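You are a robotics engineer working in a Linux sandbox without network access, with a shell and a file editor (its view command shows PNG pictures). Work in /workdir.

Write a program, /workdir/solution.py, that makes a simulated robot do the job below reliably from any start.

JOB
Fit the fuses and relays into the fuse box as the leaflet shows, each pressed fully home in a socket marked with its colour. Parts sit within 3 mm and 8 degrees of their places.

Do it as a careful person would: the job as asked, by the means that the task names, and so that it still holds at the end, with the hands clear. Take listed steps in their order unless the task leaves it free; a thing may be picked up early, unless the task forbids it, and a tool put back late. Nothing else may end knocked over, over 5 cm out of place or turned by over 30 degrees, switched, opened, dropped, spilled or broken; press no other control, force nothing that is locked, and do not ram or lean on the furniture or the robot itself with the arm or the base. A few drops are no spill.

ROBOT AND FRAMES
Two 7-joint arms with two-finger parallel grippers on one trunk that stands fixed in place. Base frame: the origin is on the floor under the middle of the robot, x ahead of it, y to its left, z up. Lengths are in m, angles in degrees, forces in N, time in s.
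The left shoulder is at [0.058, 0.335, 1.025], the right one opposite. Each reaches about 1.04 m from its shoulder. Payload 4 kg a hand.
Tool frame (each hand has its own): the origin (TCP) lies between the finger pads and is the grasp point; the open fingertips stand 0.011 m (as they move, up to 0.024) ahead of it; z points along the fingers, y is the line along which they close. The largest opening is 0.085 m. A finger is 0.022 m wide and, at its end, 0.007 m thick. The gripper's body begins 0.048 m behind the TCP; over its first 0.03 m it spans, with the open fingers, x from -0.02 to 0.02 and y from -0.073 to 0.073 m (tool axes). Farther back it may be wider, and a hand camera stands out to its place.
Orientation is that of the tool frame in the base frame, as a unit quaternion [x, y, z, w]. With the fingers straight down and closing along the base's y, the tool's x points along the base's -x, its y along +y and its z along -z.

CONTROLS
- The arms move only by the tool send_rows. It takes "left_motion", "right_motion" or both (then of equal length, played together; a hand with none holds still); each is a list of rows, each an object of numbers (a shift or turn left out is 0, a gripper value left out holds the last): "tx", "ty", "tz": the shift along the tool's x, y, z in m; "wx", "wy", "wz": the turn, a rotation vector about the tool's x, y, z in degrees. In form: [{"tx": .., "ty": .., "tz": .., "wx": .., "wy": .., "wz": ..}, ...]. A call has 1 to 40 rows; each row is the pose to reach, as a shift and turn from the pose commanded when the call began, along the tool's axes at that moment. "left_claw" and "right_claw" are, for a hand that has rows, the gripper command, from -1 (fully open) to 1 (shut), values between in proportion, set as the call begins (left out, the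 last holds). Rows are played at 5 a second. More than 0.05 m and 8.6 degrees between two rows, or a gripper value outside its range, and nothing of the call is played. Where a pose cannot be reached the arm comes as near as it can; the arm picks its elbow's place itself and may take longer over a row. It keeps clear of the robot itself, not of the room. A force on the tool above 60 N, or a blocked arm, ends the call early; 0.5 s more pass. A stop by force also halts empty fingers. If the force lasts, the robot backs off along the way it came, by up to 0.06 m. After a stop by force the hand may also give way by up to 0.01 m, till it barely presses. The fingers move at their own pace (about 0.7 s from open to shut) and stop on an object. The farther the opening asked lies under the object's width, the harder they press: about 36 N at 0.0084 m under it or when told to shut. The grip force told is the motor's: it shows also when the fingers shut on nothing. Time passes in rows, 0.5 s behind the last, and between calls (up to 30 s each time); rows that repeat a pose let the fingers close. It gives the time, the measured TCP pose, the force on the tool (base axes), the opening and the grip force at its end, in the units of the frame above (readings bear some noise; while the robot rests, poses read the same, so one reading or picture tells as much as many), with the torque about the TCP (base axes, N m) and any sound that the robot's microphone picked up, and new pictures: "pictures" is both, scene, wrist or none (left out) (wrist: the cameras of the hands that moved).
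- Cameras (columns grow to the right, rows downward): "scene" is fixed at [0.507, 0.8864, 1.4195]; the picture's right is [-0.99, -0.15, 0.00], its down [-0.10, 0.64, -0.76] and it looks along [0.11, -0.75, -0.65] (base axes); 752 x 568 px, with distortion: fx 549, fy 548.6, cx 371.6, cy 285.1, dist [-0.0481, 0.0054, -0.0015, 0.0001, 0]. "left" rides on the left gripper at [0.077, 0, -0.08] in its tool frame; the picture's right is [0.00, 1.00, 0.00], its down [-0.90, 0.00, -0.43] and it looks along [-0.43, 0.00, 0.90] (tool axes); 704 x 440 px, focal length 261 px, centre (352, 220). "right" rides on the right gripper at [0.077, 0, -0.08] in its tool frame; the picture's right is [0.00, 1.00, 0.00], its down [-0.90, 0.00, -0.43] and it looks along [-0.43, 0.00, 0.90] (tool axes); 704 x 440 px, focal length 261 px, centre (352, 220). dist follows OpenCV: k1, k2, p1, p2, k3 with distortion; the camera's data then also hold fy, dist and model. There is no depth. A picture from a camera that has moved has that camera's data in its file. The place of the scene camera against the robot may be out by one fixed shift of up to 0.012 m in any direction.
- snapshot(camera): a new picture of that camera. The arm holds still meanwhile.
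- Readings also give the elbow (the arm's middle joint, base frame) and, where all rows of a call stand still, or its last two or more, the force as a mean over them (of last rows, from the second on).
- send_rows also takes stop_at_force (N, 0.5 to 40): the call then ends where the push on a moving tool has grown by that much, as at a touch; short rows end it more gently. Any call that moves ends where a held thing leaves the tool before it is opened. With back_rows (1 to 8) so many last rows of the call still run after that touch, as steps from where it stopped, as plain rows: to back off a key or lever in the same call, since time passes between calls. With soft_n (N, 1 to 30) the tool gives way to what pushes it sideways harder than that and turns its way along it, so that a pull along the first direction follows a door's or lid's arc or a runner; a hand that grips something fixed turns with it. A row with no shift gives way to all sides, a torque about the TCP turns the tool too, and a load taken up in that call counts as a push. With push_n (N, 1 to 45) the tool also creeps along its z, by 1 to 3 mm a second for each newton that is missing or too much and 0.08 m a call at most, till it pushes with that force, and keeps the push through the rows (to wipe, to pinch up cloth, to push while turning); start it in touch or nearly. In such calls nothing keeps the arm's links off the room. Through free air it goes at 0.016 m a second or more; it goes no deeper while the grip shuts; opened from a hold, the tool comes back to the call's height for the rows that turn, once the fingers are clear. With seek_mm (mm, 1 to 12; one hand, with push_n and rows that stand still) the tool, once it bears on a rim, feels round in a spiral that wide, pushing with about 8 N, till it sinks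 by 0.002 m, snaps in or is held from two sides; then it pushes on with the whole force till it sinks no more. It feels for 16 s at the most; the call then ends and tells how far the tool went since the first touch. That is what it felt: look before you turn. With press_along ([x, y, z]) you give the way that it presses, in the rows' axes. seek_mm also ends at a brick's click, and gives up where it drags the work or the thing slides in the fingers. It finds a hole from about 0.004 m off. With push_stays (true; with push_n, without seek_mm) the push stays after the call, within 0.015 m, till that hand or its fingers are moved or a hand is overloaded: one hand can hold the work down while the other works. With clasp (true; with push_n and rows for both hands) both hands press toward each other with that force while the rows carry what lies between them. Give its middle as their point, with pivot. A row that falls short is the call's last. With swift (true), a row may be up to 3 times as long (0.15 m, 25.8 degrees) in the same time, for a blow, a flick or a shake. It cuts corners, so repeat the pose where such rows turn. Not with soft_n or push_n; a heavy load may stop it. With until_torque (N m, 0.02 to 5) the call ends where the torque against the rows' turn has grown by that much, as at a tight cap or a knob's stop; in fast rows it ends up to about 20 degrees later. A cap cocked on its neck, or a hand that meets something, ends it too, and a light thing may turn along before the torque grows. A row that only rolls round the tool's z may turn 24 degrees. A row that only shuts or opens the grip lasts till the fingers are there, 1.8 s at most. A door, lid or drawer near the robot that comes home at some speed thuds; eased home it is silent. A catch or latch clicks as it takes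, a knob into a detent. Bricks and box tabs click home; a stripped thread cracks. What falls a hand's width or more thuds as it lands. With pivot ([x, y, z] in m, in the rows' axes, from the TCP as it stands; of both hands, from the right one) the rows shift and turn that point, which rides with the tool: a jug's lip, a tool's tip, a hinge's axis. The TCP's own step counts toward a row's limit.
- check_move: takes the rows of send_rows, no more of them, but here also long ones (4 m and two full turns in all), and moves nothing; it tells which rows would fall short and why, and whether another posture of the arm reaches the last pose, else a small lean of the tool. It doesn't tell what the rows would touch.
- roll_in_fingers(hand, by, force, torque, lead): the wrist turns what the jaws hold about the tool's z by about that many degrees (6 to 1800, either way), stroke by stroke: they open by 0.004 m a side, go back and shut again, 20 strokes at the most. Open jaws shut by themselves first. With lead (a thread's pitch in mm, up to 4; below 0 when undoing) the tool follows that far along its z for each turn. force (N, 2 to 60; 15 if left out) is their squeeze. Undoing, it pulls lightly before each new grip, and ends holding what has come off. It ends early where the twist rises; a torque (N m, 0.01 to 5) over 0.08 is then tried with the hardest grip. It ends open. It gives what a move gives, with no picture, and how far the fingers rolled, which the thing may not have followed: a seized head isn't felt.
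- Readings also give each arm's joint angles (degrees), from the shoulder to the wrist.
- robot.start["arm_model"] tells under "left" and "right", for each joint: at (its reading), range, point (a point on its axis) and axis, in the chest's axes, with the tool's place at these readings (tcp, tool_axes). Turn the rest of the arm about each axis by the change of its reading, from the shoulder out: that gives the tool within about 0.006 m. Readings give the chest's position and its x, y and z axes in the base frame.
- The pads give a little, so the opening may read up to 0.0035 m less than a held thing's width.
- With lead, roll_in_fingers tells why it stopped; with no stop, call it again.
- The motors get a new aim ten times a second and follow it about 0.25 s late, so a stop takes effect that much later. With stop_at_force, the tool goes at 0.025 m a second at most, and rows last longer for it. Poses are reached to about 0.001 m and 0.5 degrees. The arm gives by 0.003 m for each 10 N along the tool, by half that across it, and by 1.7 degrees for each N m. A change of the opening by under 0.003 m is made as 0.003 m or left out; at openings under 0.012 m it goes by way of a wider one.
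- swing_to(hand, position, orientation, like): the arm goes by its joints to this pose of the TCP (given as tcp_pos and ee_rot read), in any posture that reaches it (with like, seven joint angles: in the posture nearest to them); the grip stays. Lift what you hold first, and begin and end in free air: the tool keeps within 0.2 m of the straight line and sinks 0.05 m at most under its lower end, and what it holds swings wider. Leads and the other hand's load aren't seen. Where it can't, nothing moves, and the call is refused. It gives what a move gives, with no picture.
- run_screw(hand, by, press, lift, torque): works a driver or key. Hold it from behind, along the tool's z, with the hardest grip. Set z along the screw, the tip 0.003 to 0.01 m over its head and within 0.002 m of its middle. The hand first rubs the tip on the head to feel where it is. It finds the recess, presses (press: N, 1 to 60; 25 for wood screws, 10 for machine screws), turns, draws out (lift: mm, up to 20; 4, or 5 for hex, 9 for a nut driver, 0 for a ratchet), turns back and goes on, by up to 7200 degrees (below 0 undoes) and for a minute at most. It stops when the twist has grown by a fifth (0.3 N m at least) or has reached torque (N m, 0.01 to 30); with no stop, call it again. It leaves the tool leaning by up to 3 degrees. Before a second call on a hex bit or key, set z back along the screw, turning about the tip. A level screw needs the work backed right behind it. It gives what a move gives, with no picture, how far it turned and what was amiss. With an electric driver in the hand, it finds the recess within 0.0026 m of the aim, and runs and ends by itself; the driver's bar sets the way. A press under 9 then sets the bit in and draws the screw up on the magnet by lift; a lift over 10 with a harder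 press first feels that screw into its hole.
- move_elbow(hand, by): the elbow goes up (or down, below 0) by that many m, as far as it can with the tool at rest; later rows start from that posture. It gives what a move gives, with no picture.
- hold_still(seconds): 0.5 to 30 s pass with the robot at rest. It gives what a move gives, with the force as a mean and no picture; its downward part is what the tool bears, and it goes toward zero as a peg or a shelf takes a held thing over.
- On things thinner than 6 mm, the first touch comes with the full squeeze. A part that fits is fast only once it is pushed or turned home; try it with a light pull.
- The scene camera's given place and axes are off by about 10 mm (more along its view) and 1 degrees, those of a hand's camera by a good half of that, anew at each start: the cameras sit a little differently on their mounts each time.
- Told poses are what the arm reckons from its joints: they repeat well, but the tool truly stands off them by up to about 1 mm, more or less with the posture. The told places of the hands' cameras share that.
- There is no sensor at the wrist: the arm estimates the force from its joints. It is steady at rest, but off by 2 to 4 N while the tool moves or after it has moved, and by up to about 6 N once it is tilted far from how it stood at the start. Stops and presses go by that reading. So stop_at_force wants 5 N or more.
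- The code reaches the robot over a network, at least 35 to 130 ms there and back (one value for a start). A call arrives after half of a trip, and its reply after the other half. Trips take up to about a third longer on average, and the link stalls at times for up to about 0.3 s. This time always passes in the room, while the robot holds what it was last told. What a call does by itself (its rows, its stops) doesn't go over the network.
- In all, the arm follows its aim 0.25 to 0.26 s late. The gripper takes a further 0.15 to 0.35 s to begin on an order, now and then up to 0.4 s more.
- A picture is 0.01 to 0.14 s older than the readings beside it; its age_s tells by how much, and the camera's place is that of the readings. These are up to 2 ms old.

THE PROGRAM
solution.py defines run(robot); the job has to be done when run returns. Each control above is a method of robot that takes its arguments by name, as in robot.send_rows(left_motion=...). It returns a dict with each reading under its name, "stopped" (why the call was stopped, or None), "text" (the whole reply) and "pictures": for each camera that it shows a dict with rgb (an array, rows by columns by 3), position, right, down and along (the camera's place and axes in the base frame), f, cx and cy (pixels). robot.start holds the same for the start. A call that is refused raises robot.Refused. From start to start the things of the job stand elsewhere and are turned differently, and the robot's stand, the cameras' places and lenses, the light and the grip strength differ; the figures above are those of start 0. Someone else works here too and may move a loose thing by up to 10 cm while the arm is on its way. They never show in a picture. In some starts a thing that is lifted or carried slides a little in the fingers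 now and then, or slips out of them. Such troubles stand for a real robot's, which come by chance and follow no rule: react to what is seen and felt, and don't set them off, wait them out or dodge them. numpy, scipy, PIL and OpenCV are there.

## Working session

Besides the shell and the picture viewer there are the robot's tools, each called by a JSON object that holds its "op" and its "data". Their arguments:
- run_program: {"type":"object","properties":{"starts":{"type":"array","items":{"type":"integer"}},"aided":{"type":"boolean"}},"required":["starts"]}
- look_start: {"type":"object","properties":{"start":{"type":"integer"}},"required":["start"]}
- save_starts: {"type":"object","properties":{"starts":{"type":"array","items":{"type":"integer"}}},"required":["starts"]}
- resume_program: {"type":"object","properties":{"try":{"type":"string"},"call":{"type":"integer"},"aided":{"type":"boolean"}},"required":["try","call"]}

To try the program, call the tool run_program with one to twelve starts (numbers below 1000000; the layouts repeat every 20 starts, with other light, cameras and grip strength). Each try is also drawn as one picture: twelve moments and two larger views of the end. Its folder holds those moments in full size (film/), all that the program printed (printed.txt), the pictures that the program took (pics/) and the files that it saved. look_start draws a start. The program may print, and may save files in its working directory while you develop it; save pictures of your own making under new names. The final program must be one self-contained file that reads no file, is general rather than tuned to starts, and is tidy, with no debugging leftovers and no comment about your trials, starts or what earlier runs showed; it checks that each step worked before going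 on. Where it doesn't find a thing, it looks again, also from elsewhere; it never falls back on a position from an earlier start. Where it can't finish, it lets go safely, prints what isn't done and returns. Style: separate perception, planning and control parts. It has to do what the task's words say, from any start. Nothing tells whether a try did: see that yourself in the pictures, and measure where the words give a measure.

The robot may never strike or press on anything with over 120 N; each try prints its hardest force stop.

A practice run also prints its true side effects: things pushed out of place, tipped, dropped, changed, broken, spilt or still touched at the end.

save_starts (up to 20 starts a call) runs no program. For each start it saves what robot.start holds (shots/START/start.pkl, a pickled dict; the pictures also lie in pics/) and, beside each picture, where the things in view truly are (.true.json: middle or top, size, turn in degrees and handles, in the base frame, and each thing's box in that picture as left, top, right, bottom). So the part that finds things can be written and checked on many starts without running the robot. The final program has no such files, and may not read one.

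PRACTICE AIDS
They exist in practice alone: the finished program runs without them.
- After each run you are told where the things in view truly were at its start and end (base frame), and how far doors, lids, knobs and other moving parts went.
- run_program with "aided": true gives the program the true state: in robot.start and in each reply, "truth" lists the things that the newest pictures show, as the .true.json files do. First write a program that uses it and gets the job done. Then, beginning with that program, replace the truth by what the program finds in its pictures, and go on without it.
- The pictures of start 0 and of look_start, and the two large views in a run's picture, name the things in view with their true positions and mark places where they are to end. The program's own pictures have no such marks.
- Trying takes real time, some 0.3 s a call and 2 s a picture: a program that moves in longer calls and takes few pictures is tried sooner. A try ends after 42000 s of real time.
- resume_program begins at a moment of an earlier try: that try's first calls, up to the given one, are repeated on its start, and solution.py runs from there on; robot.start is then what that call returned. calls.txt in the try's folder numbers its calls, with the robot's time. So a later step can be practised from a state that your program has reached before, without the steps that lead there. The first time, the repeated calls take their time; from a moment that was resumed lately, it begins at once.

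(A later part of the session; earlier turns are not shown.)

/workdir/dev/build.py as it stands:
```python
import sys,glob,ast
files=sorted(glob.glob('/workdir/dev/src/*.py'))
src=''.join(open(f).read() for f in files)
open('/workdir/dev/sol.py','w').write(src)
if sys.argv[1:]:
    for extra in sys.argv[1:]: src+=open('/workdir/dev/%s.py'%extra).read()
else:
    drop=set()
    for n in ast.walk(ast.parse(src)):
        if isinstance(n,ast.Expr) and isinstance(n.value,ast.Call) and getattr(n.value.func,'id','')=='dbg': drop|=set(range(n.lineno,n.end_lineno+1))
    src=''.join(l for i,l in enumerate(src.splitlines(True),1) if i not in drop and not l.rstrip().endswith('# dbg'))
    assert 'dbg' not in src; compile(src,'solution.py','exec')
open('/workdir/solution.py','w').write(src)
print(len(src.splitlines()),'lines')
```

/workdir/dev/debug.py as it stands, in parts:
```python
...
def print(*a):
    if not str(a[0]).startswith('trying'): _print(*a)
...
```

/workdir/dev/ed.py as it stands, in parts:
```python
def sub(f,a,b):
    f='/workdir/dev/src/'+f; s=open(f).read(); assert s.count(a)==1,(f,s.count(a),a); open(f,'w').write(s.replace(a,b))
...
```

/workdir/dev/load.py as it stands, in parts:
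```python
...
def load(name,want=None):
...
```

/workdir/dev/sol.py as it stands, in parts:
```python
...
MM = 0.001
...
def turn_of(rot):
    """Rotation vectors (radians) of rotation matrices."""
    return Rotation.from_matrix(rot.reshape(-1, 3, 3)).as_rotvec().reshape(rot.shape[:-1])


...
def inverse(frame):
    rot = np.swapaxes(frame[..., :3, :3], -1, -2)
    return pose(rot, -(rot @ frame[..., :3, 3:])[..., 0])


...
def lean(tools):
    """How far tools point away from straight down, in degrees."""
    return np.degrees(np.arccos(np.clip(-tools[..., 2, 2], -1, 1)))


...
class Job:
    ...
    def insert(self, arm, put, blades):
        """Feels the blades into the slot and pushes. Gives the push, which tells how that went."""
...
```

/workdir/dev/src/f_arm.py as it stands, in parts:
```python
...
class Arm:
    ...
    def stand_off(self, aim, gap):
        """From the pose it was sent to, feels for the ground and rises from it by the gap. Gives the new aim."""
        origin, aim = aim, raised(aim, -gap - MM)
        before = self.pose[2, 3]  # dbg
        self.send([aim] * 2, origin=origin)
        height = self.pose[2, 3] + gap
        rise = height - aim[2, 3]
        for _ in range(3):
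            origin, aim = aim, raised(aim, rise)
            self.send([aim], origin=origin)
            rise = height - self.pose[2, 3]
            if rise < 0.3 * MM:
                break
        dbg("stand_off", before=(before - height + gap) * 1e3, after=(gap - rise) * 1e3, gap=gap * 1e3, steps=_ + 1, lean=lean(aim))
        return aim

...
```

```bash
cd /workdir && export OMP_NUM_THREADS=1 OPENBLAS_NUM_THREADS=1 && cat > /tmp/s2.py <<'EOF'
import pickle,glob,sys,numpy as np
sys.path.insert(0,'/workdir/dev')
from sol import *
for r in sys.argv[1:]:
  rows=[]
  for d in sorted(glob.glob('/workdir/runs/%s_start*'%r)):
    L=pickle.load(open(glob.glob(d+'/**/log.pkl',recursive=True)[0],'rb')); so=None; first=False
    for l in L:
        t=l.get('tag')
        if t=='plan': so=None; first=True; plan=l
        if t=='stand_off': so=l
        if t=='aim' and first and l['kind']=='fuse':
            first=False; dv=(inverse(l['guess'])@l['frame']); aim=(dv[:3,3]*1e3,np.degrees(turn_of(dv[:3,:3])),l['share']); rows.append((so['after'] if so else np.nan,*aim[0],*aim[1]))
        if t=='inserted' and not l['snapped'] and 'fuse' in l['socket'] and 'large' not in l['socket']: print(d[-3:],l['n'],l['socket'],'gap',so and round(so['after'],1),'shift',aim[0].round(1),'turn',aim[1].round(1),'miss',l['miss'].round(1),'w %.1f'%(l['opening']*1e3))
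        if t=='hitch' and l['why']!='FORCED' and r=='035': print('  H',d[-3:],l['n'],plan['part'],plan['what'],'lean %.0f'%lean(plan['pick']),'gap',so and round(so['after'],1),l['why'][:40])
  rows=np.array(rows); print(r,'median',np.median(rows,0).round(2),'p90abs',np.percentile(np.abs(rows),90,axis=0).round(2))
EOF
python3 /tmp/s2.py 022 035; python3 dev/evs.py 035_start613 835 880 | cut -c1-900; python3 dev/evs.py 035_start617 915 960 | cut -c1-900
```

```text
404 594 green fuse (step 4) gap None shift [-0.5 -0.2 -0.1] turn [-0.  -0.2  0. ] miss [1.2 0.4 5.9] w 19.1
404 657 red fuse (step 4) gap None shift [ 0.1 -0.3 -1.2] turn [-0.  -0.2  0. ] miss [0.5 0.2 5.3] w 19.1
411 542 tan fuse (step 4) gap None shift [-0.2 -0.1 -0.5] turn [-0.  -0.1  0. ] miss [0.9 0.1 5.2] w 19.2
415 535 green fuse (step 4) gap None shift [-0.1  0.2 -0.4] turn [-0.  0. -0.] miss [1.4 0.1 5.6] w 19.1
418 774 yellow fuse (step 5) gap None shift [ 0.2  0.2 -0.4] turn [ 0.  -0.2  0. ] miss [1.2 0.2 5.4] w 19.2
022 median [  nan -0.16 -0.06 -0.51 -0.   -0.12  0.  ] p90abs [ nan 0.58 0.27 0.98 0.01 0.26 0.02]
610 646 red fuse (step 4) gap 1.5 shift [-0.6  0.2 -0.7] turn [-0.  -0.2  0. ] miss [ 0.3 -0.1  5.6] w 19.1
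  H 610 882 yellow fuse move lean 50 gap None the left arm did not get where it was se
  H 611 354 red large fuse move lean 6 gap None the fingers met something beside the red
611 1086 red fuse (step 5) gap 1.8 shift [ 0.2 -0.1 -0.7] turn [-0.  -0.2  0. ] miss [1.1 0.2 5.4] w 19.2
  H 613 219 green relay fit lean 60 gap None the right arm did not get where it was s
  H 613 394 orange large fuse move lean 0 gap None the right arm did not get where it was s
613 836 yellow fuse (step 5) gap 2.1 shift [-0.2  0.  -0.1] turn [ 0.  -0.2  0. ] miss [1.4 0.5 5.7] w 19.2
613 848 yellow fuse (step 5) gap 2.1 shift [-0.2  0.  -0.1] turn [ 0.  -0.2  0. ] miss [ 0.7 -0.   4.5] w 19.2
613 857 yellow fuse (step 5) gap 2.1 shift [-0.2  0.  -0.1] turn [ 0.  -0.2  0. ] miss [0.2 0.3 6.7] w 19.2
613 869 yellow fuse (step 5) gap 2.1 shift [-0.2  0.  -0.1] turn [ 0.  -0.2  0. ] miss [0.6 0.3 5.6] w 19.2
  H 613 871 yellow fuse fit lean 60 gap 2.1 the yellow fuse did not go into its sock
  H 614 1071 red fuse move lean 12 gap 2.0 the red fuse slipped out of the fingers
  H 615 330 orange large fuse fit lean 60 gap None the right arm did not get where it was s
  H 615 403 orange large fuse move lean 18 gap None the orange large fuse is not where it wa
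617 670 blue fuse (step 4) gap 2.0 shift [ 0.2 -0.  -0.4] turn [-0.  -0.1  0. ] miss [ 0.8 -0.2  4.9] w 19.2
617 953 tan fuse (step 5) gap 2.2 shift [ 0.5 -0.  -0.5] turn [-0.  -0.1 -0. ] miss [-0.2 -0.2 -2.6] w 19.2
  H 617 955 tan fuse fit lean 60 gap 2.2 the tan fuse did not go into its socket
  H 618 299 red large fuse move lean 12 gap None the right arm did not get where it was s
035 median [ 2.1  -0.12 -0.   -0.55 -0.   -0.11  0.  ] p90abs [2.5  0.53 0.18 1.07 0.01 0.26 0.02]
 2.3:20 BLOCKED miss(1.4 0.5 5.7) tug5.1 l187 r135 aim@840 0.55 (-0.1 0.0 0.2)(-0.0 -0.2 0.0) 1.7:6 ~2.1:7 2.6:10 3.1:15 3.1:18 BLOCKED miss(0.7 -0.0 4.5) tug4.9 l188 r140 aim@852 0.52 (-0.3 -0.1 0.2)(0.0 -0.1 0.0) 1.3:8 ~1.3:8 BLOCKED miss(0.2 0.3 6.7) tug4.8 l183 r127 aim@861 0.51 (-0.0 0.1 -0.1)(0.0 -0.2 0.0) 2.1:5 ~2.2:6 2.3:10 2.3:15 2.4:19 BLOCKED miss(0.6 0.3 5.6) tug4.9 HITCH@871 the yellow fuse did not go into its socket lai z0.6
 
916 FIT tan fuse l (-133 214 -18)[h-60 t60 up>h-90 t30 dn] ELBOWl72 hov0.79 0.9mm 1d low z-0.2 w19.2/19.0 tug4.8 l148 r136 aim@939 0.62 (0.5 -0.0 -0.5)(-0.0 -0.1 -0.0) 6.2:3 7.8:6 7.7:11 7.7:17 7.9:22 7.9:28 10.3:30 10.4:36 10.5:41 10.6:46 10.7:51 BLOCKED miss(-0.2 -0.2 -2.6) tug5.0 HITCH@955 the tan fuse did not go into its socket
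```

```bash
cd /workdir && export OMP_NUM_THREADS=1 OPENBLAS_NUM_THREADS=1 && python3 dev/evs.py 035_start617 955 1060 | cut -c1-700; echo; python3 dev/evs.py 035_start617 500 915 | grep -v MOVE | cut -c1-330; echo; python3 dev/evs.py 035_start613 800 960 | cut -c1-500; cat dev/aims.py | head -30
```

```text
 HITCH@955 the tan fuse did not go into its socket lai z5.0 ELBOWl73 SURVEY@979:3 
979 FIT tan fuse l (-136 219 -18)[h-59 t60 up>h-90 t30 dn] ELBOWl64 hov0.75 0.9mm 0d low z0.6 w19.2/19.0 tug5.1 ELBOWr60 l148 r160 aim@1002 0.59 (-0.5 -0.0 -0.4)(-0.0 -0.1 -0.0) 2.5:6 ~3.0:7 3.2:12 7.8:11* IN miss(0.8 0.1 0.5) l212 r187 seat 0.1 0.77 
1013 MOVE blue fuse l (-114 -21 -15)[h-160 t0 dn>h1 t0 dn] hov0.72 0.6mm 0d low z-0.4 w19.2/19.0 tug5.4 lai z-0.5 
1035 FIT blue fuse l (-138 -68 -18)[h30 t60 up>h-90 t30 dn] ELBOWl63 hov0.70 0.2mm 2d low z0.4 w19.2/19.0 tug5.3 l111 r156 aim@1058 0.57 (-0.3 -0.1 -0.9)(-0.0 -0.2 -0.0)

 low z-0.4 w19.2/19.0 tug4.9 lai z0.1 
514 FIT tan fuse l (-133 146 -18)[h60 t60 up>h-90 t30 dn] ELBOWl51 ELBOWl65 hov0.65 0.6mm 0d low z0.0 w19.2/19.0 tug5.1 ELBOWr52 l164 r201 aim@539 0.64 (0.2 -0.1 0.1)(0.0 -0.2 0.0) 2.0:6 ~2.2:8 3.1:12 3.3:17 5.7:17 7.8:23* IN miss(0.5 0.1 0.8) l203 r225 seat 0.1 0.74 
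574 FIT green fuse l (-133 147 -18)[h60 t60 up>h-90 t30 dn] hov0.81 0.5mm 1d low z0.4 w19.2/19.0 tug5.2 ELBOWr86 l141 r200 aim@597 0.56 (-0.8 0.1 -0.5)(0.0 -0.0 0.0) 2.1:7 ~2.6:9 2.4:13 3.2:16 7.1:17* IN miss(0.5 0.0 1.5) l184 r203 seat 0.2 0.67 
609 FIT red fuse l (99 220 -18)[h0 t60 up>h-90 t30 dn] hov0.81 0.6mm 1d low z-0.1 w19.2/19.0 tug4.6 l116 r182 aim@630 0.59 (-0.2 -0.1 -1.1)(-0.0 -0.1 -0.0) 2.7:6 ~3.6:6 4.3:11 7.8:12* IN miss(0.6 0.2 0.4) l173 r205 seat 0.4 0.74 
641 FIT blue fuse l (-135 282 -18)[h-54 t60 up>h-90 t30 dn] ELBOWl64 hov0.80 0.7mm 0d low z-0.3 w19.2/19.0 tug5.0 l75 r165 aim@663 0.63 (0.2 -0.0 -0.4)(-0.0 -0.1 0.0) 1.8:7 ~2.3:8 2.5:13 3.0:18 BLOCKED miss(0.8 -0.2 4.9) tug5.2 l75 r165 aim@674 0.62 (-0.2 -0.1 -0.3)(-0.0 -0.1 -0.0) 2.6:7 ~3.0:7 3.1:12 5.0:13 7.8:15* IN miss(-0.1
706 FIT green fuse l (-133 146 -18)[h60 t60 up>h-90 t30 dn] ELBOWl69 hov0.76 0.9mm 0d low z0.7 w19.2/19.0 tug4.9 l205 r125 aim@731 0.59 (-0.3 -0.0 -0.5)(-0.0 -0.2 -0.0) 2.4:8 ~2.8:8 2.9:13 4.8:17 7.9:17* IN miss(-0.8 0.1 0.4) l208 r151 seat 0.3 0.67 
763 FIT yellow fuse l (-138 308 -18)[h-30 t60 up>h-90 t30 dn] hov0.74 3.9mm 0d 
770 FIT yellow fuse l (-135 306 -18)[h-30 t60 up>h-90 t30 dn] hov0.74 0.2mm 1d low z-0.3 w19.2/19.0 tug4.7 ELBOWr69 l188 r144 aim@793 0.59 (-0.2 0.0 -0.2)(0.0 -0.2 0.0) 2.8:7 ~3.4:8 3.4:14 7.9:13* IN miss(0.0 -0.5 0.1) l228 r194 seat 0.3 0.71 HITCH@804 FORCED ELBOWl59 SURVEY@898:3 

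 lai z0.4 
805 FIT yellow fuse l (-133 366 -18)[h60 t60 up>h-90 t30 dn] hov0.71 0.1mm 1d low z-0.3 w19.2/19.0 tug4.8 l189 r139 aim@828 0.56 (-0.2 0.0 -0.1)(0.0 -0.2 0.0) 1.9:6 ~2.4:7 2.4:12 2.4:15 2.3:20 BLOCKED miss(1.4 0.5 5.7) tug5.1 l187 r135 aim@840 0.55 (-0.1 0.0 0.2)(-0.0 -0.2 0.0) 1.7:6 ~2.1:7 2.6:10 3.1:15 3.1:18 BLOCKED miss(0.7 -0.0 4.5) tug4.9 l188 r140 aim@852 0.52 (-0.3 -0.1 0.2)(0.0 -0.1 0.0) 1.3:8 ~1.3:8 BLOCKED miss(0.2 0.3 6.7) tug4.8 l183 r127 aim@861 0.51 (-0.0 0.1 -0.1)(0.0 -0.2 0.0) 2
893 FIT yellow fuse l (-132 366 -15)[h61 t48 up>h-90 t42 dn] hov0.71 0.1mm 1d low z0.6 w19.2/19.0 tug5.3 l163 r139 aim@914 0.58 (0.4 -0.0 -0.3)(0.0 -0.3 -0.0) 2.1:6 ~2.5:6 2.8:11 3.7:15 3.8:19 7.8:20* IN miss(0.9 -0.4 0.3) l210 r170 seat 0.3 0.73 
927 MOVE tan fuse l (-122 342 -15)[h68 t0 up>h-119 t0 dn] hov0.69 0.2mm 0d low z-0.0 w19.2/19.0 tug5.3 lai z-0.7 
947 FIT tan fuse l (-125 335 -18)[h-90 t60 up>h-90 t30 dn] ELBOWl77 hov0.70 0.9mm 1d low z-0.6
import sys; sys.path.insert(0,'/workdir/dev')
from load import *
KN={k.name:k for k in KINDS}
def aims(name,ns=None):
    """yield (aim log, views with fitted cameras, following 'inserted' log)"""
    d,L=getlog(name)
    A=[(i,l) for i,l in enumerate(L) if l.get('tag')=='aim' and (ns is None or l['n'] in ns)]
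    job,V=load(name,want={n for _,l in A for n in (l['n']-1,l['n'])}); V={v.n:v for v in V}
    for i,l in A:
        vs=[]
        for b in L[i-8:i]:
            if b.get("tag")=="box_view" and b["n"]-b.get("back",0) in V:
                v=V[b["n"]-b.get("back",0)]; v.guess=b['guess']; v.camera=b['camera']; v.edges=b['edges']; vs.append(v)
        nxt=next((x for x in L[i:] if x.get('tag') in('inserted','hitch')),None)
        yield l,vs,nxt
if __name__=='__main__':
    ims=[]
    for l,vs,nxt in aims(sys.argv[1],set(map(int,sys.argv[2:]))):
        k=KN[l['kind']]
        for v in vs:
            im,M=crop(v,l['frame'][:3,3]-[0,0,k.half[0]],k.tip*1.9,300); raw=im.copy(); draw(im,M,v,k,l['frame'])
            g=np.uint8(255*(raw/255.)**0.6)
            ims+=[label(g,'%d %s'%(l['n'],v.hand)),im]
    sheet(ims,4)
```

```bash
cd /workdir && export OMP_NUM_THREADS=1 OPENBLAS_NUM_THREADS=1 && cat > /tmp/e.py <<'EOF'
import sys; sys.path.insert(0,'/workdir/dev')
from ed import *
sub('f_arm.py','''        rise = height - aim[2, 3]
        for _ in range(3):
''','''        rise = height - aim[2, 3] - 0.6 * MM
        for _ in range(5):
''')
sub('f_arm.py','''feels for the ground and rises from it by the gap. Gives the new aim."""''','''feels for the ground and creeps up from it by the gap. Gives the new aim."""''')
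EOF
python3 /tmp/e.py && python3 dev/build.py && python3 dev/lint.py && python3 dev/build.py debug
```

```text
2425 lines
2491 lines
```

{"op": "run_program", "data": {"starts": [700,701,702,703,704,705,706,707,708,709]}}

```text
start 700: the program ran to its end; ended at 1410 s after 1078 calls; force stops 0; side effects: none; picture: runs/036_start700/film.png
truly, at the start (base frame, m): ten amp fuse middle [0.557, 0.112, 0.748], turned -102.0 degrees; fifteen amp fuse middle [0.713, 0.551, 0.743], turned 63.0 degrees; five amp fuse middle [0.714, 0.503, 0.743], turned -132.0 degrees; twenty amp fuse middle [0.815, 0.402, 0.748], turned 110.0 degrees; thirty amp fuse middle [0.689, 0.314, 0.748], turned 10.0 degrees; fifteen amp fuse middle [0.758, 0.232, 0.748], turned 116.0 degrees; ten amp fuse middle [0.805, 0.36, 0.748], turned 27.0 degrees; thirty amp fuse middle [0.613, 0.45, 0.748], turned 115.0 degrees; five amp fuse middle [0.635, 0.382, 0.748], turned 97.0 degrees; twenty amp fuse middle [0.788, 0.266, 0.748], turned 76.0 degrees; large forty amp fuse middle [0.732, -0.172, 0.749], turned -31.0 degrees; large sixty amp fuse middle [0.51, -0.2, 0.744], turned -11.0 degrees; large fifty amp fuse middle [0.798, -0.147, 0.749], turned 149.0 degrees; large forty amp fuse middle [0.65, -0.275, 0.749], turned 77.0 degrees; horn relay middle [0.562, -0.14, 0.759], turned -167.0 degrees; fan relay middle [0.746, -0.279, 0.759], turned 166.0 degrees
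truly, at the end (base frame, m): ten amp fuse middle [0.639, 0.17, 0.794], turned 90.0 degrees; fifteen amp fuse middle [0.684, 0.17, 0.794], turned 90.0 degrees; five amp fuse middle [0.639, 0.118, 0.794], turned 90.0 degrees; thirty amp fuse middle [0.685, 0.118, 0.794], turned 89.0 degrees; fifteen amp fuse middle [0.638, 0.144, 0.794], turned 90.0 degrees; ten amp fuse middle [0.685, 0.144, 0.794], turned 90.0 degrees; thirty amp fuse middle [0.638, 0.066, 0.794], turned 91.0 degrees; five amp fuse middle [0.685, 0.092, 0.794], turned 90.0 degrees; twenty amp fuse middle [0.639, 0.092, 0.794], turned 90.0 degrees; large forty amp fuse middle [0.64, 0.014, 0.801], turned -90.0 degrees; large sixty amp fuse middle [0.64, -0.016, 0.802], turned -91.0 degrees; horn relay middle [0.742, 0.16, 0.805], turned 180.0 degrees; fan relay middle [0.742, 0.1, 0.804], turned 180.0 degrees; fog relay middle [0.742, 0.04, 0.804], turned 180.0 degrees; pump relay middle [0.742, -0.02, 0.804], turned 180.0 degrees
calls 1078 cpu 98 wall 1874 hitches 0

start 701: the program ran to its end; ended at 1290 s after 944 calls; force stops 0; side effects: none; picture: runs/036_start701/film.png
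truly, at the start (base frame, m): ten amp fuse middle [0.643, 0.338, 0.748], turned -1.0 degrees; fifteen amp fuse middle [0.703, 0.265, 0.748], turned -45.0 degrees; five amp fuse middle [0.778, 0.343, 0.748], turned 11.0 degrees; twenty amp fuse middle [0.702, 0.215, 0.748], turned -170.0 degrees; thirty amp fuse middle [0.571, 0.126, 0.748], turned -65.0 degrees; fifteen amp fuse middle [0.685, 0.31, 0.748], turned -177.0 degrees; ten amp fuse middle [0.584, 0.337, 0.748], turned 13.0 degrees; thirty amp fuse middle [0.57, 0.085, 0.748], turned 142.0 degrees; five amp fuse middle [0.691, 0.146, 0.748], turned 71.0 degrees; twenty amp fuse middle [0.625, 0.191, 0.748], turned 106.0 degrees; large forty amp fuse middle [0.526, -0.067, 0.755], turned 0.0 degrees; large sixty amp fuse middle [0.638, -0.42, 0.749], turned 145.0 degrees; large fifty amp fuse middle [0.793, -0.2, 0.749], turned 34.0 degrees; large forty amp fuse middle [0.653, -0.36, 0.749], turned -37.0 degrees; horn relay middle [0.556, -0.244, 0.759], turned -3.0 degrees; fan relay middle [0.722, -0.327, 0.759], turned -111.0 degrees
truly, at the end (base frame, m): ten amp fuse middle [0.684, 0.044, 0.794], turned 90.0 degrees; fifteen amp fuse middle [0.684, 0.07, 0.794], turned 90.0 degrees; five amp fuse middle [0.685, -0.008, 0.794], turned 90.0 degrees; twenty amp fuse middle [0.684, -0.034, 0.794], turned -90.0 degrees; thirty amp fuse middle [0.684, 0.018, 0.794], turned 90.0 degrees; fifteen amp fuse middle [0.639, 0.044, 0.794], turned 90.0 degrees; ten amp fuse middle [0.638, 0.07, 0.794], turned 90.0 degrees; thirty amp fuse middle [0.638, -0.034, 0.794], turned -91.0 degrees; five amp fuse middle [0.639, 0.018, 0.794], turned 90.0 degrees; twenty amp fuse middle [0.638, -0.008, 0.794], turned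 90.0 degrees; large forty amp fuse middle [0.69, -0.116, 0.802], turned 91.0 degrees; large sixty amp fuse middle [0.64, -0.116, 0.802], turned -89.0 degrees; large fifty amp fuse middle [0.69, -0.086, 0.802], turned -91.0 degrees; large forty amp fuse middle [0.64, -0.086, 0.801], turned -90.0 degrees; horn relay middle [0.742, 0.06, 0.805], turned 179.0 degrees; fan relay middle [0.742, 0.0, 0.804], turned 180.0 degrees
calls 944 cpu 83 wall 1699 hitches 1

start 702: the program ran to its end; ended at 1502 s after 1115 calls; force stops 0; side effects: none; picture: runs/036_start702/film.png
truly, at the start (base frame, m): ten amp fuse middle [0.64, 0.371, 0.748], turned 165.0 degrees; fifteen amp fuse middle [0.518, 0.103, 0.743], turned -165.0 degrees; five amp fuse middle [0.694, 0.261, 0.748], turned -135.0 degrees; twenty amp fuse middle [0.513, 0.061, 0.743], turned -170.0 degrees; thirty amp fuse middle [0.642, 0.283, 0.748], turned -144.0 degrees; fifteen amp fuse middle [0.797, 0.364, 0.748], turned -114.0 degrees; ten amp fuse middle [0.683, 0.303, 0.748], turned 169.0 degrees; thirty amp fuse middle [0.809, 0.091, 0.748], turned 103.0 degrees; five amp fuse middle [0.73, 0.419, 0.748], turned 27.0 degrees; twenty amp fuse middle [0.656, 0.196, 0.748], turned 171.0 degrees; large forty amp fuse middle [0.776, -0.251, 0.749], turned 21.0 degrees; large sixty amp fuse middle [0.806, -0.053, 0.749], turned -5.0 degrees; large fifty amp fuse middle [0.558, -0.303, 0.749], turned 107.0 degrees; large forty amp fuse middle [0.728, -0.148, 0.749], turned -86.0 degrees; horn relay middle [0.632, -0.374, 0.759], turned 42.0 degrees; fan relay middle [0.742, -0.298, 0.759], turned 153.0 degrees
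truly, at the end (base frame, m): ten amp fuse middle [0.684, 0.094, 0.794], turned 90.0 degrees; fifteen amp fuse middle [0.684, 0.12, 0.794], turned 90.0 degrees; five amp fuse middle [0.638, 0.068, 0.794], turned 90.0 degrees; twenty amp fuse middle [0.684, 0.016, 0.794], turned 91.0 degrees; thirty amp fuse middle [0.638, 0.016, 0.794], turned 89.0 degrees; fifteen amp fuse middle [0.638, 0.094, 0.794], turned 91.0 degrees; ten amp fuse middle [0.638, 0.12, 0.794], turned 90.0 degrees; thirty amp fuse middle [0.684, 0.068, 0.794], turned 90.0 degrees; five amp fuse middle [0.684, 0.042, 0.794], turned 90.0 degrees; twenty amp fuse middle [0.639, 0.042, 0.794], turned 90.0 degrees; large forty amp fuse middle [0.641, -0.036, 0.802], turned -90.0 degrees; large sixty amp fuse middle [0.64, -0.066, 0.802], turned -90.0 degrees; large fifty amp fuse middle [0.69, -0.036, 0.802], turned -90.0 degrees; large forty amp fuse middle [0.69, -0.066, 0.801], turned -90.0 degrees; horn relay middle [0.742, 0.11, 0.804], turned 180.0 degrees; fan relay middle [0.742, 0.05, 0.804], turned -180.0 degrees
calls 1115 cpu 102 wall 1950 hitches 0

start 703: the program ran to its end; ended at 1247 s after 960 calls; force stops 0; side effects: none; picture: runs/036_start703/film.png
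truly, at the start (base frame, m): ten amp fuse middle [0.756, 0.269, 0.748], turned -131.0 degrees; fifteen amp fuse middle [0.766, 0.236, 0.748], turned 18.0 degrees; five amp fuse middle [0.821, -0.018, 0.748], turned 160.0 degrees; twenty amp fuse middle [0.769, 0.347, 0.748], turned -50.0 degrees; thirty amp fuse middle [0.659, 0.374, 0.748], turned -168.0 degrees; fifteen amp fuse middle [0.554, 0.287, 0.748], turned -7.0 degrees; ten amp fuse middle [0.802, 0.363, 0.748], turned 45.0 degrees; thirty amp fuse middle [0.789, 0.406, 0.743], turned 66.0 degrees; five amp fuse middle [0.801, 0.315, 0.748], turned -65.0 degrees; twenty amp fuse middle [0.515, 0.172, 0.743], turned 127.0 degrees; large forty amp fuse middle [0.583, -0.413, 0.749], turned 77.0 degrees; large sixty amp fuse middle [0.558, -0.308, 0.749], turned -167.0 degrees; large fifty amp fuse middle [0.776, -0.31, 0.749], turned 177.0 degrees; large forty amp fuse middle [0.584, -0.348, 0.749], turned -87.0 degrees; horn relay middle [0.511, -0.429, 0.755], turned -156.0 degrees; fan relay middle [0.651, -0.371, 0.759], turned 5.0 degrees
truly, at the end (base frame, m): ten amp fuse middle [0.638, 0.07, 0.794], turned 90.0 degrees; fifteen amp fuse middle [0.684, 0.07, 0.794], turned 90.0 degrees; five amp fuse middle [0.638, 0.018, 0.794], turned 90.0 degrees; twenty amp fuse middle [0.684, -0.034, 0.794], turned 91.0 degrees; thirty amp fuse middle [0.638, -0.034, 0.795], turned 90.0 degrees; fifteen amp fuse middle [0.638, 0.044, 0.794], turned 90.0 degrees; ten amp fuse middle [0.684, 0.044, 0.794], turned 90.0 degrees; thirty amp fuse middle [0.684, 0.018, 0.794], turned 90.0 degrees; five amp fuse middle [0.684, -0.008, 0.794], turned 90.0 degrees; twenty amp fuse middle [0.638, -0.008, 0.794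], turned 90.0 degrees; large forty amp fuse middle [0.64, -0.086, 0.801], turned -90.0 degrees; large sixty amp fuse middle [0.64, -0.116, 0.802], turned -90.0 degrees; large fifty amp fuse middle [0.69, -0.086, 0.801], turned -90.0 degrees; large forty amp fuse middle [0.69, -0.116, 0.802], turned -90.0 degrees; horn relay middle [0.742, 0.06, 0.805], turned 180.0 degrees; fan relay middle [0.742, 0.0, 0.804], turned -180.0 degrees
calls 960 cpu 86 wall 1684 hitches 0

start 704: the program ran to its end; ended at 1441 s after 1069 calls; force stops 0; side effects: none; picture: runs/036_start704/film.png
truly, at the start (base frame, m): ten amp fuse middle [0.775, 0.292, 0.748], turned 159.0 degrees; fifteen amp fuse middle [0.557, 0.323, 0.748], turned 163.0 degrees; five amp fuse middle [0.557, 0.019, 0.748], turned 135.0 degrees; twenty amp fuse middle [0.793, 0.329, 0.748], turned 72.0 degrees; thirty amp fuse middle [0.785, 0.203, 0.748], turned -139.0 degrees; fifteen amp fuse middle [0.553, 0.062, 0.748], turned 67.0 degrees; ten amp fuse middle [0.707, 0.372, 0.748], turned 113.0 degrees; thirty amp fuse middle [0.758, 0.259, 0.748], turned 6.0 degrees; five amp fuse middle [0.686, 0.166, 0.748], turned -142.0 degrees; twenty amp fuse middle [0.545, 0.25, 0.748], turned 150.0 degrees; large forty amp fuse middle [0.698, -0.189, 0.749], turned -84.0 degrees; large sixty amp fuse middle [0.798, -0.252, 0.749], turned 134.0 degrees; large fifty amp fuse middle [0.641, -0.405, 0.749], turned 166.0 degrees; large forty amp fuse middle [0.573, -0.319, 0.749], turned 6.0 degrees; horn relay middle [0.793, -0.328, 0.759], turned -135.0 degrees; fan relay middle [0.748, -0.208, 0.759], turned -26.0 degrees
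truly, at the end (base frame, m): ten amp fuse middle [0.639, 0.07, 0.794], turned 90.0 degrees; fifteen amp fuse middle [0.684, 0.07, 0.794], turned 90.0 degrees; five amp fuse middle [0.684, -0.008, 0.794], turned 90.0 degrees; twenty amp fuse middle [0.685, -0.034, 0.794], turned 90.0 degrees; thirty amp fuse middle [0.638, -0.034, 0.794], turned -90.0 degrees; fifteen amp fuse middle [0.638, 0.044, 0.794], turned 90.0 degrees; ten amp fuse middle [0.685, 0.044, 0.794], turned 90.0 degrees; thirty amp fuse middle [0.685, 0.018, 0.794], turned 90.0 degrees; five amp fuse middle [0.638, 0.018, 0.794], turned 90.0 degrees; twenty amp fuse middle [0.639, -0.008, 0.794], turned 90.0 degrees; large forty amp fuse middle [0.69, -0.116, 0.801], turned -90.0 degrees; large sixty amp fuse middle [0.64, -0.116, 0.801], turned -91.0 degrees; large fifty amp fuse middle [0.69, -0.086, 0.802], turned -91.0 degrees; large forty amp fuse middle [0.64, -0.086, 0.802], turned -90.0 degrees; horn relay middle [0.742, 0.06, 0.805], turned -180.0 degrees; fan relay middle [0.742, 0.0, 0.804], turned 180.0 degrees
calls 1069 cpu 101 wall 1911 hitches 1

start 705: the program ran to its end; ended at 1354 s after 1044 calls; force stops 0; side effects: none; picture: runs/036_start705/film.png
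truly, at the start (base frame, m): ten amp fuse middle [0.755, 0.295, 0.748], turned 29.0 degrees; fifteen amp fuse middle [0.573, 0.21, 0.748], turned -11.0 degrees; five amp fuse middle [0.548, 0.467, 0.748], turned 13.0 degrees; twenty amp fuse middle [0.544, 0.415, 0.748], turned -111.0 degrees; thirty amp fuse middle [0.59, 0.302, 0.748], turned 90.0 degrees; fifteen amp fuse middle [0.805, 0.311, 0.748], turned -164.0 degrees; ten amp fuse middle [0.772, 0.329, 0.748], turned -158.0 degrees; thirty amp fuse middle [0.765, 0.36, 0.748], turned -107.0 degrees; five amp fuse middle [0.617, 0.494, 0.748], turned 38.0 degrees; twenty amp fuse middle [0.814, 0.197, 0.748], turned -152.0 degrees; large forty amp fuse middle [0.753, -0.272, 0.749], turned 45.0 degrees; large sixty amp fuse middle [0.643, -0.074, 0.749], turned -8.0 degrees; large fifty amp fuse middle [0.584, -0.138, 0.749], turned -106.0 degrees; large forty amp fuse middle [0.546, -0.292, 0.762], turned 83.0 degrees; horn relay middle [0.822, 0.1, 0.759], turned -10.0 degrees; fan relay middle [0.539, -0.336, 0.754], turned -14.0 degrees
truly, at the end (base frame, m): ten amp fuse middle [0.684, 0.194, 0.794], turned 90.0 degrees; fifteen amp fuse middle [0.685, 0.22, 0.794], turned 90.0 degrees; five amp fuse middle [0.684, 0.142, 0.794], turned 90.0 degrees; twenty amp fuse middle [0.638, 0.142, 0.794], turned 90.0 degrees; thirty amp fuse middle [0.684, 0.168, 0.794], turned 90.0 degrees; fifteen amp fuse middle [0.638, 0.194, 0.794], turned 90.0 degrees; ten amp fuse middle [0.639, 0.22, 0.794], turned 91.0 degrees; thirty amp fuse middle [0.639, 0.116, 0.794], turned 90.0 degrees; five amp fuse middle [0.639, 0.168, 0.794], turned 91.0 degrees; twenty amp fuse middle [0.684, 0.116, 0.794], turned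 90.0 degrees; large forty amp fuse middle [0.69, 0.034, 0.801], turned -91.0 degrees; large sixty amp fuse middle [0.64, 0.034, 0.801], turned -91.0 degrees; large fifty amp fuse middle [0.69, 0.064, 0.801], turned -90.0 degrees; large forty amp fuse middle [0.64, 0.064, 0.802], turned 90.0 degrees; horn relay middle [0.742, 0.21, 0.804], turned -180.0 degrees; fan relay middle [0.742, 0.15, 0.804], turned -180.0 degrees
calls 1044 cpu 103 wall 1823 hitches 1

start 706: the program ran to its end; ended at 1360 s after 998 calls; force stops 0; side effects: none; picture: runs/036_start706/film.png
truly, at the start (base frame, m): ten amp fuse middle [0.748, 0.312, 0.748], turned -65.0 degrees; fifteen amp fuse middle [0.796, 0.471, 0.748], turned 30.0 degrees; five amp fuse middle [0.626, 0.445, 0.748], turned 60.0 degrees; twenty amp fuse middle [0.551, 0.249, 0.748], turned 47.0 degrees; thirty amp fuse middle [0.774, 0.234, 0.748], turned 52.0 degrees; fifteen amp fuse middle [0.735, 0.468, 0.748], turned -85.0 degrees; ten amp fuse middle [0.685, 0.457, 0.748], turned -104.0 degrees; thirty amp fuse middle [0.571, 0.468, 0.748], turned -79.0 degrees; five amp fuse middle [0.568, 0.379, 0.748], turned 22.0 degrees; twenty amp fuse middle [0.516, 0.29, 0.743], turned -136.0 degrees; large forty amp fuse middle [0.739, -0.153, 0.749], turned 142.0 degrees; large sixty amp fuse middle [0.55, -0.163, 0.749], turned -88.0 degrees; large fifty amp fuse middle [0.77, -0.284, 0.749], turned -81.0 degrees; large forty amp fuse middle [0.764, -0.099, 0.749], turned -137.0 degrees; horn relay middle [0.688, -0.333, 0.761], turned 111.0 degrees; fan relay middle [0.557, 0.013, 0.759], turned -107.0 degrees
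truly, at the end (base frame, m): ten amp fuse middle [0.638, 0.17, 0.794], turned 91.0 degrees; fifteen amp fuse middle [0.638, 0.144, 0.794], turned 90.0 degrees; five amp fuse middle [0.638, 0.118, 0.794], turned 91.0 degrees; twenty amp fuse middle [0.638, 0.092, 0.794], turned 90.0 degrees; thirty amp fuse middle [0.684, 0.118, 0.794], turned 90.0 degrees; fifteen amp fuse middle [0.685, 0.17, 0.794], turned 91.0 degrees; ten amp fuse middle [0.684, 0.144, 0.794], turned 90.0 degrees; thirty amp fuse middle [0.638, 0.066, 0.794], turned 91.0 degrees; five amp fuse middle [0.685, 0.092, 0.794], turned 90.0 degrees; twenty amp fuse middle [0.684, 0.066, 0.794], turned 90.0 degrees; large forty amp fuse middle [0.64, 0.014, 0.802], turned -90.0 degrees; large sixty amp fuse middle [0.64, -0.016, 0.802], turned -90.0 degrees; large fifty amp fuse middle [0.69, 0.014, 0.802], turned -91.0 degrees; large forty amp fuse middle [0.69, -0.016, 0.802], turned -90.0 degrees; horn relay middle [0.742, 0.16, 0.805], turned 180.0 degrees; fan relay middle [0.742, 0.1, 0.804], turned 90.0 degrees
calls 998 cpu 84 wall 1782 hitches 0

start 707: the program ran to its end; ended at 1566 s after 1198 calls; force stops 0; side effects: none; picture: runs/036_start707/film.png
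truly, at the start (base frame, m): ten amp fuse middle [0.705, 0.207, 0.748], turned -77.0 degrees; fifteen amp fuse middle [0.565, 0.144, 0.748], turned 136.0 degrees; five amp fuse middle [0.551, 0.35, 0.748], turned -22.0 degrees; twenty amp fuse middle [0.759, 0.289, 0.748], turned -90.0 degrees; thirty amp fuse middle [0.578, 0.246, 0.748], turned -87.0 degrees; fifteen amp fuse middle [0.813, 0.031, 0.748], turned 120.0 degrees; ten amp fuse middle [0.699, 0.279, 0.748], turned 61.0 degrees; thirty amp fuse middle [0.571, 0.298, 0.748], turned -95.0 degrees; five amp fuse middle [0.573, 0.347, 0.748], turned 150.0 degrees; twenty amp fuse middle [0.703, 0.168, 0.748], turned -30.0 degrees; large forty amp fuse middle [0.643, -0.248, 0.749], turned 117.0 degrees; large sixty amp fuse middle [0.555, -0.159, 0.749], turned -8.0 degrees; large fifty amp fuse middle [0.586, -0.279, 0.749], turned -98.0 degrees; large forty amp fuse middle [0.779, -0.24, 0.749], turned -58.0 degrees; horn relay middle [0.555, -0.22, 0.759], turned -117.0 degrees; fan relay middle [0.71, -0.464, 0.758], turned -88.0 degrees
truly, at the end (base frame, m): ten amp fuse middle [0.685, 0.044, 0.794], turned 90.0 degrees; fifteen amp fuse middle [0.639, 0.044, 0.794], turned 90.0 degrees; five amp fuse middle [0.639, 0.018, 0.793], turned 90.0 degrees; twenty amp fuse middle [0.639, -0.008, 0.794], turned 90.0 degrees; thirty amp fuse middle [0.685, 0.018, 0.794], turned 90.0 degrees; fifteen amp fuse middle [0.685, 0.07, 0.794], turned 90.0 degrees; ten amp fuse middle [0.639, 0.07, 0.794], turned 90.0 degrees; thirty amp fuse middle [0.639, -0.034, 0.794], turned -90.0 degrees; five amp fuse middle [0.685, -0.008, 0.794], turned 90.0 degrees; large sixty amp fuse middle [0.641, -0.116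, 0.801], turned -91.0 degrees; large forty amp fuse middle [0.641, -0.086, 0.802], turned -90.0 degrees; horn relay middle [0.742, 0.06, 0.804], turned 180.0 degrees; fan relay middle [0.742, 0.0, 0.804], turned 180.0 degrees; fog relay middle [0.742, -0.06, 0.804], turned 180.0 degrees; pump relay middle [0.742, -0.12, 0.804], turned 91.0 degrees
calls 1198 cpu 136 wall 2079 hitches 5

start 708: the program ran to its end; ended at 1369 s after 1031 calls; force stops 0; side effects: none; picture: runs/036_start708/film.png
truly, at the start (base frame, m): ten amp fuse middle [0.564, 0.467, 0.748], turned -90.0 degrees; fifteen amp fuse middle [0.793, 0.394, 0.748], turned 91.0 degrees; five amp fuse middle [0.824, 0.303, 0.748], turned -12.0 degrees; twenty amp fuse middle [0.785, 0.329, 0.748], turned -93.0 degrees; thirty amp fuse middle [0.556, 0.317, 0.748], turned -108.0 degrees; fifteen amp fuse middle [0.57, 0.423, 0.748], turned 115.0 degrees; ten amp fuse middle [0.668, 0.571, 0.748], turned -1.0 degrees; thirty amp fuse middle [0.626, 0.507, 0.748], turned -150.0 degrees; five amp fuse middle [0.752, 0.419, 0.748], turned -38.0 degrees; twenty amp fuse middle [0.787, 0.448, 0.748], turned 3.0 degrees; large forty amp fuse middle [0.766, -0.072, 0.749], turned -72.0 degrees; large sixty amp fuse middle [0.558, 0.251, 0.749], turned 160.0 degrees; large fifty amp fuse middle [0.753, -0.135, 0.749], turned -49.0 degrees; large forty amp fuse middle [0.559, 0.061, 0.749], turned 70.0 degrees; horn relay middle [0.728, -0.022, 0.759], turned 84.0 degrees; fan relay middle [0.816, -0.059, 0.759], turned -73.0 degrees
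truly, at the end (base frame, m): ten amp fuse middle [0.684, 0.244, 0.794], turned 90.0 degrees; fifteen amp fuse middle [0.638, 0.244, 0.794], turned 91.0 degrees; five amp fuse middle [0.684, 0.192, 0.794], turned 90.0 degrees; twenty amp fuse middle [0.638, 0.192, 0.794], turned 90.0 degrees; thirty amp fuse middle [0.638, 0.166, 0.794], turned 90.0 degrees; fifteen amp fuse middle [0.685, 0.27, 0.794], turned 89.0 degrees; ten amp fuse middle [0.639, 0.27, 0.794], turned 90.0 degrees; thirty amp fuse middle [0.684, 0.218, 0.794], turned 90.0 degrees; five amp fuse middle [0.639, 0.218, 0.795], turned 90.0 degrees; twenty amp fuse middle [0.684, 0.166, 0.794], turned 90.0 degrees; large forty amp fuse middle [0.64, 0.114, 0.801], turned -90.0 degrees; large sixty amp fuse middle [0.641, 0.084, 0.802], turned -89.0 degrees; large fifty amp fuse middle [0.69, 0.114, 0.801], turned 90.0 degrees; large forty amp fuse middle [0.69, 0.084, 0.802], turned -89.0 degrees; horn relay middle [0.742, 0.26, 0.804], turned 180.0 degrees; fan relay middle [0.742, 0.2, 0.804], turned 180.0 degrees
calls 1031 cpu 95 wall 1860 hitches 0

start 709: the program ran to its end; ended at 1408 s after 1045 calls; force stops 0; side effects: none; picture: runs/036_start709/film.png
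truly, at the start (base frame, m): ten amp fuse middle [0.56, 0.354, 0.748], turned 154.0 degrees; fifteen amp fuse middle [0.689, 0.46, 0.748], turned -64.0 degrees; five amp fuse middle [0.787, 0.48, 0.748], turned -117.0 degrees; twenty amp fuse middle [0.504, 0.452, 0.743], turned 0.0 degrees; thirty amp fuse middle [0.549, 0.456, 0.748], turned -50.0 degrees; fifteen amp fuse middle [0.801, 0.379, 0.748], turned 56.0 degrees; ten amp fuse middle [0.758, 0.285, 0.748], turned 143.0 degrees; thirty amp fuse middle [0.569, 0.247, 0.748], turned 119.0 degrees; five amp fuse middle [0.639, 0.283, 0.748], turned -139.0 degrees; twenty amp fuse middle [0.793, 0.314, 0.748], turned 53.0 degrees; large forty amp fuse middle [0.745, -0.134, 0.749], turned 164.0 degrees; large sixty amp fuse middle [0.512, -0.071, 0.744], turned -98.0 degrees; large fifty amp fuse middle [0.634, -0.277, 0.749], turned 171.0 degrees; large forty amp fuse middle [0.72, -0.214, 0.749], turned -93.0 degrees; horn relay middle [0.81, -0.122, 0.759], turned 159.0 degrees; fan relay middle [0.563, -0.2, 0.759], turned -121.0 degrees
truly, at the end (base frame, m): ten amp fuse middle [0.684, 0.194, 0.794], turned 90.0 degrees; fifteen amp fuse middle [0.638, 0.194, 0.794], turned 91.0 degrees; five amp fuse middle [0.638, 0.168, 0.794], turned 90.0 degrees; twenty amp fuse middle [0.684, 0.116, 0.794], turned 91.0 degrees; thirty amp fuse middle [0.638, 0.116, 0.794], turned 90.0 degrees; fifteen amp fuse middle [0.684, 0.22, 0.794], turned 90.0 degrees; ten amp fuse middle [0.639, 0.22, 0.794], turned 91.0 degrees; thirty amp fuse middle [0.685, 0.168, 0.794], turned 89.0 degrees; five amp fuse middle [0.684, 0.142, 0.794], turned 91.0 degrees; twenty amp fuse middle [0.638, 0.142, 0.794], turned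 90.0 degrees; large forty amp fuse middle [0.69, 0.034, 0.801], turned -90.0 degrees; large sixty amp fuse middle [0.64, 0.034, 0.802], turned -90.0 degrees; large fifty amp fuse middle [0.69, 0.064, 0.801], turned -90.0 degrees; large forty amp fuse middle [0.64, 0.064, 0.801], turned -90.0 degrees; horn relay middle [0.742, 0.21, 0.804], turned -180.0 degrees; fan relay middle [0.742, 0.15, 0.804], turned -180.0 degrees
calls 1045 cpu 94 wall 1914 hitches 0
```

```bash
cd /workdir && export OMP_NUM_THREADS=1 OPENBLAS_NUM_THREADS=1 && python3 dev/build.py && python3 dev/lint.py && cp solution.py dev/final_037.py; sed -i "s/r=='035'/r=='036'/g" /tmp/s.py /tmp/s2.py; python3 /tmp/s.py 036 | grep -v "calib edges" | cut -c1-200; python3 /tmp/s2.py 036 | cut -c1-170
```

```text
2425 lines
701 778 move the tan fuse is not where it was seen
704 899 fit the tan fuse is not where it was seen
705 158 fit the purple relay is not where it was seen
707 204 move the right arm did not get where it was sent (stopped in row 9 (right hand): the held thing left the tool; the commanded pose is now the measured one)
707 792 move the green fuse could not be taken as planned
707 876 move the yellow fuse could not be taken as planned
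707 1022 fit the tan fuse (step 5) is not home
707 1050 move the tan fuse could not be taken as planned
036 [('pressed', 5), (('large', True), 40), (('relay', False), 2), (('relay', True), 38), (('small', False), 4), (('small', True), 100)]
steep 52 before [0.2 0.5 0.9 1.6 1.9]
steep 52 gap [1.67 1.89 1.91 1.91 1.91]
steep 52 after [1.6  1.7  2.15 2.8  3.4 ]
steep 52 steps [1. 1. 2. 2. 3.]
low 102 before [-0.11  0.1   0.5   1.09  1.5 ]
low 102 gap [1.64 1.7  1.7  1.74 1.83]
low 102 after [1.5 1.8 2.1 2.5 2.8]
low 102 steps [1. 2. 2. 2. 3.]
700 616 tan fuse (step 4) gap 2.3 shift [ 0.4  0.1 -0.5] turn [ 0.  -0.1  0. ] miss [0.6 0.5 6.3] w 19.2
  H 701 778 tan fuse move lean 0 gap None the tan fuse is not where it was seen
  H 704 899 tan fuse fit lean 60 gap None the tan fuse is not where it was seen
  H 705 158 purple relay fit lean 54 gap None the purple relay is not where it was see
705 704 red fuse (step 4) gap 2.0 shift [-0.3 -0.1 -0.9] turn [ 0.  -0.2  0. ] miss [1.1 0.4 5.2] w 19.2
  H 707 204 green relay move lean 25 gap None the right arm did not get where it was s
707 727 red fuse (step 4) gap 2.0 shift [-0.6 -0.3 -0.9] turn [-0.  -0.1  0. ] miss [0.7 0.1 5.3] w 19.4
  H 707 792 green fuse move lean 0 gap None the green fuse could not be taken as pla
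  H 707 876 yellow fuse move lean 0 gap None the yellow fuse could not be taken as pl
  H 707 1022 tan fuse fit lean 60 gap 2.0 the tan fuse (step 5) is not home
  H 707 1050 tan fuse move lean 3 gap None the tan fuse could not be taken as plann
708 854 yellow fuse (step 5) gap 2.0 shift [ 0.1 -0.2 -0.3] turn [-0.  -0.1  0. ] miss [1.  0.6 5.6] w 19.3
036 median [ 2.1  -0.1  -0.01 -0.48 -0.   -0.14  0.  ] p90abs [2.5  0.53 0.19 0.91 0.01 0.25 0.01]
```

```bash
cd /workdir && wc -l solution.py && cmp solution.py dev/final_037.py && python3 dev/lint.py 2>&1 | tail -5; ls runs | tail -3; head -40 solution.py
```

```text
2425 solution.py
036_start707
036_start708
036_start709
"""Fit the fuses and relays into the fuse box, in the leaflet's order.

Each part is found with the hand cameras, taken by its edges with the hand held low, stood on its
blades, aimed at its socket while the other hand's camera watches, and pushed until it snaps home.
A part that cannot be taken that way where it lies is first laid down on a free spot of the tray.

The file has four parts: models, perception, planning and control.
"""
import itertools
from dataclasses import dataclass
from functools import cached_property, lru_cache

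import cv2
import numpy as np
from scipy.ndimage import gaussian_filter
from scipy.optimize import least_squares, linear_sum_assignment
from scipy.spatial.transform import Rotation

# ======================================================================================
# Models: poses, parts, the box on its tray, the gripper
# ======================================================================================

MM = 0.001
UP = np.array([0.0, 0.0, 1.0])
HANDS = {"left": 1, "right": -1}
NO_POINTS = np.empty((0, 3))


def unit(v):
    v = np.asarray(v, float)
    return v / np.maximum(np.linalg.norm(v, axis=-1, keepdims=True), 1e-12)


def turn(rotvec):
    """Rotation matrices of rotation vectors (radians), of any leading shape."""
    rotvec = np.asarray(rotvec, float)
    return Rotation.from_rotvec(rotvec.reshape(-1, 3)).as_matrix().reshape(rotvec.shape[:-1] + (3, 3))


def turn_of(rot):
```

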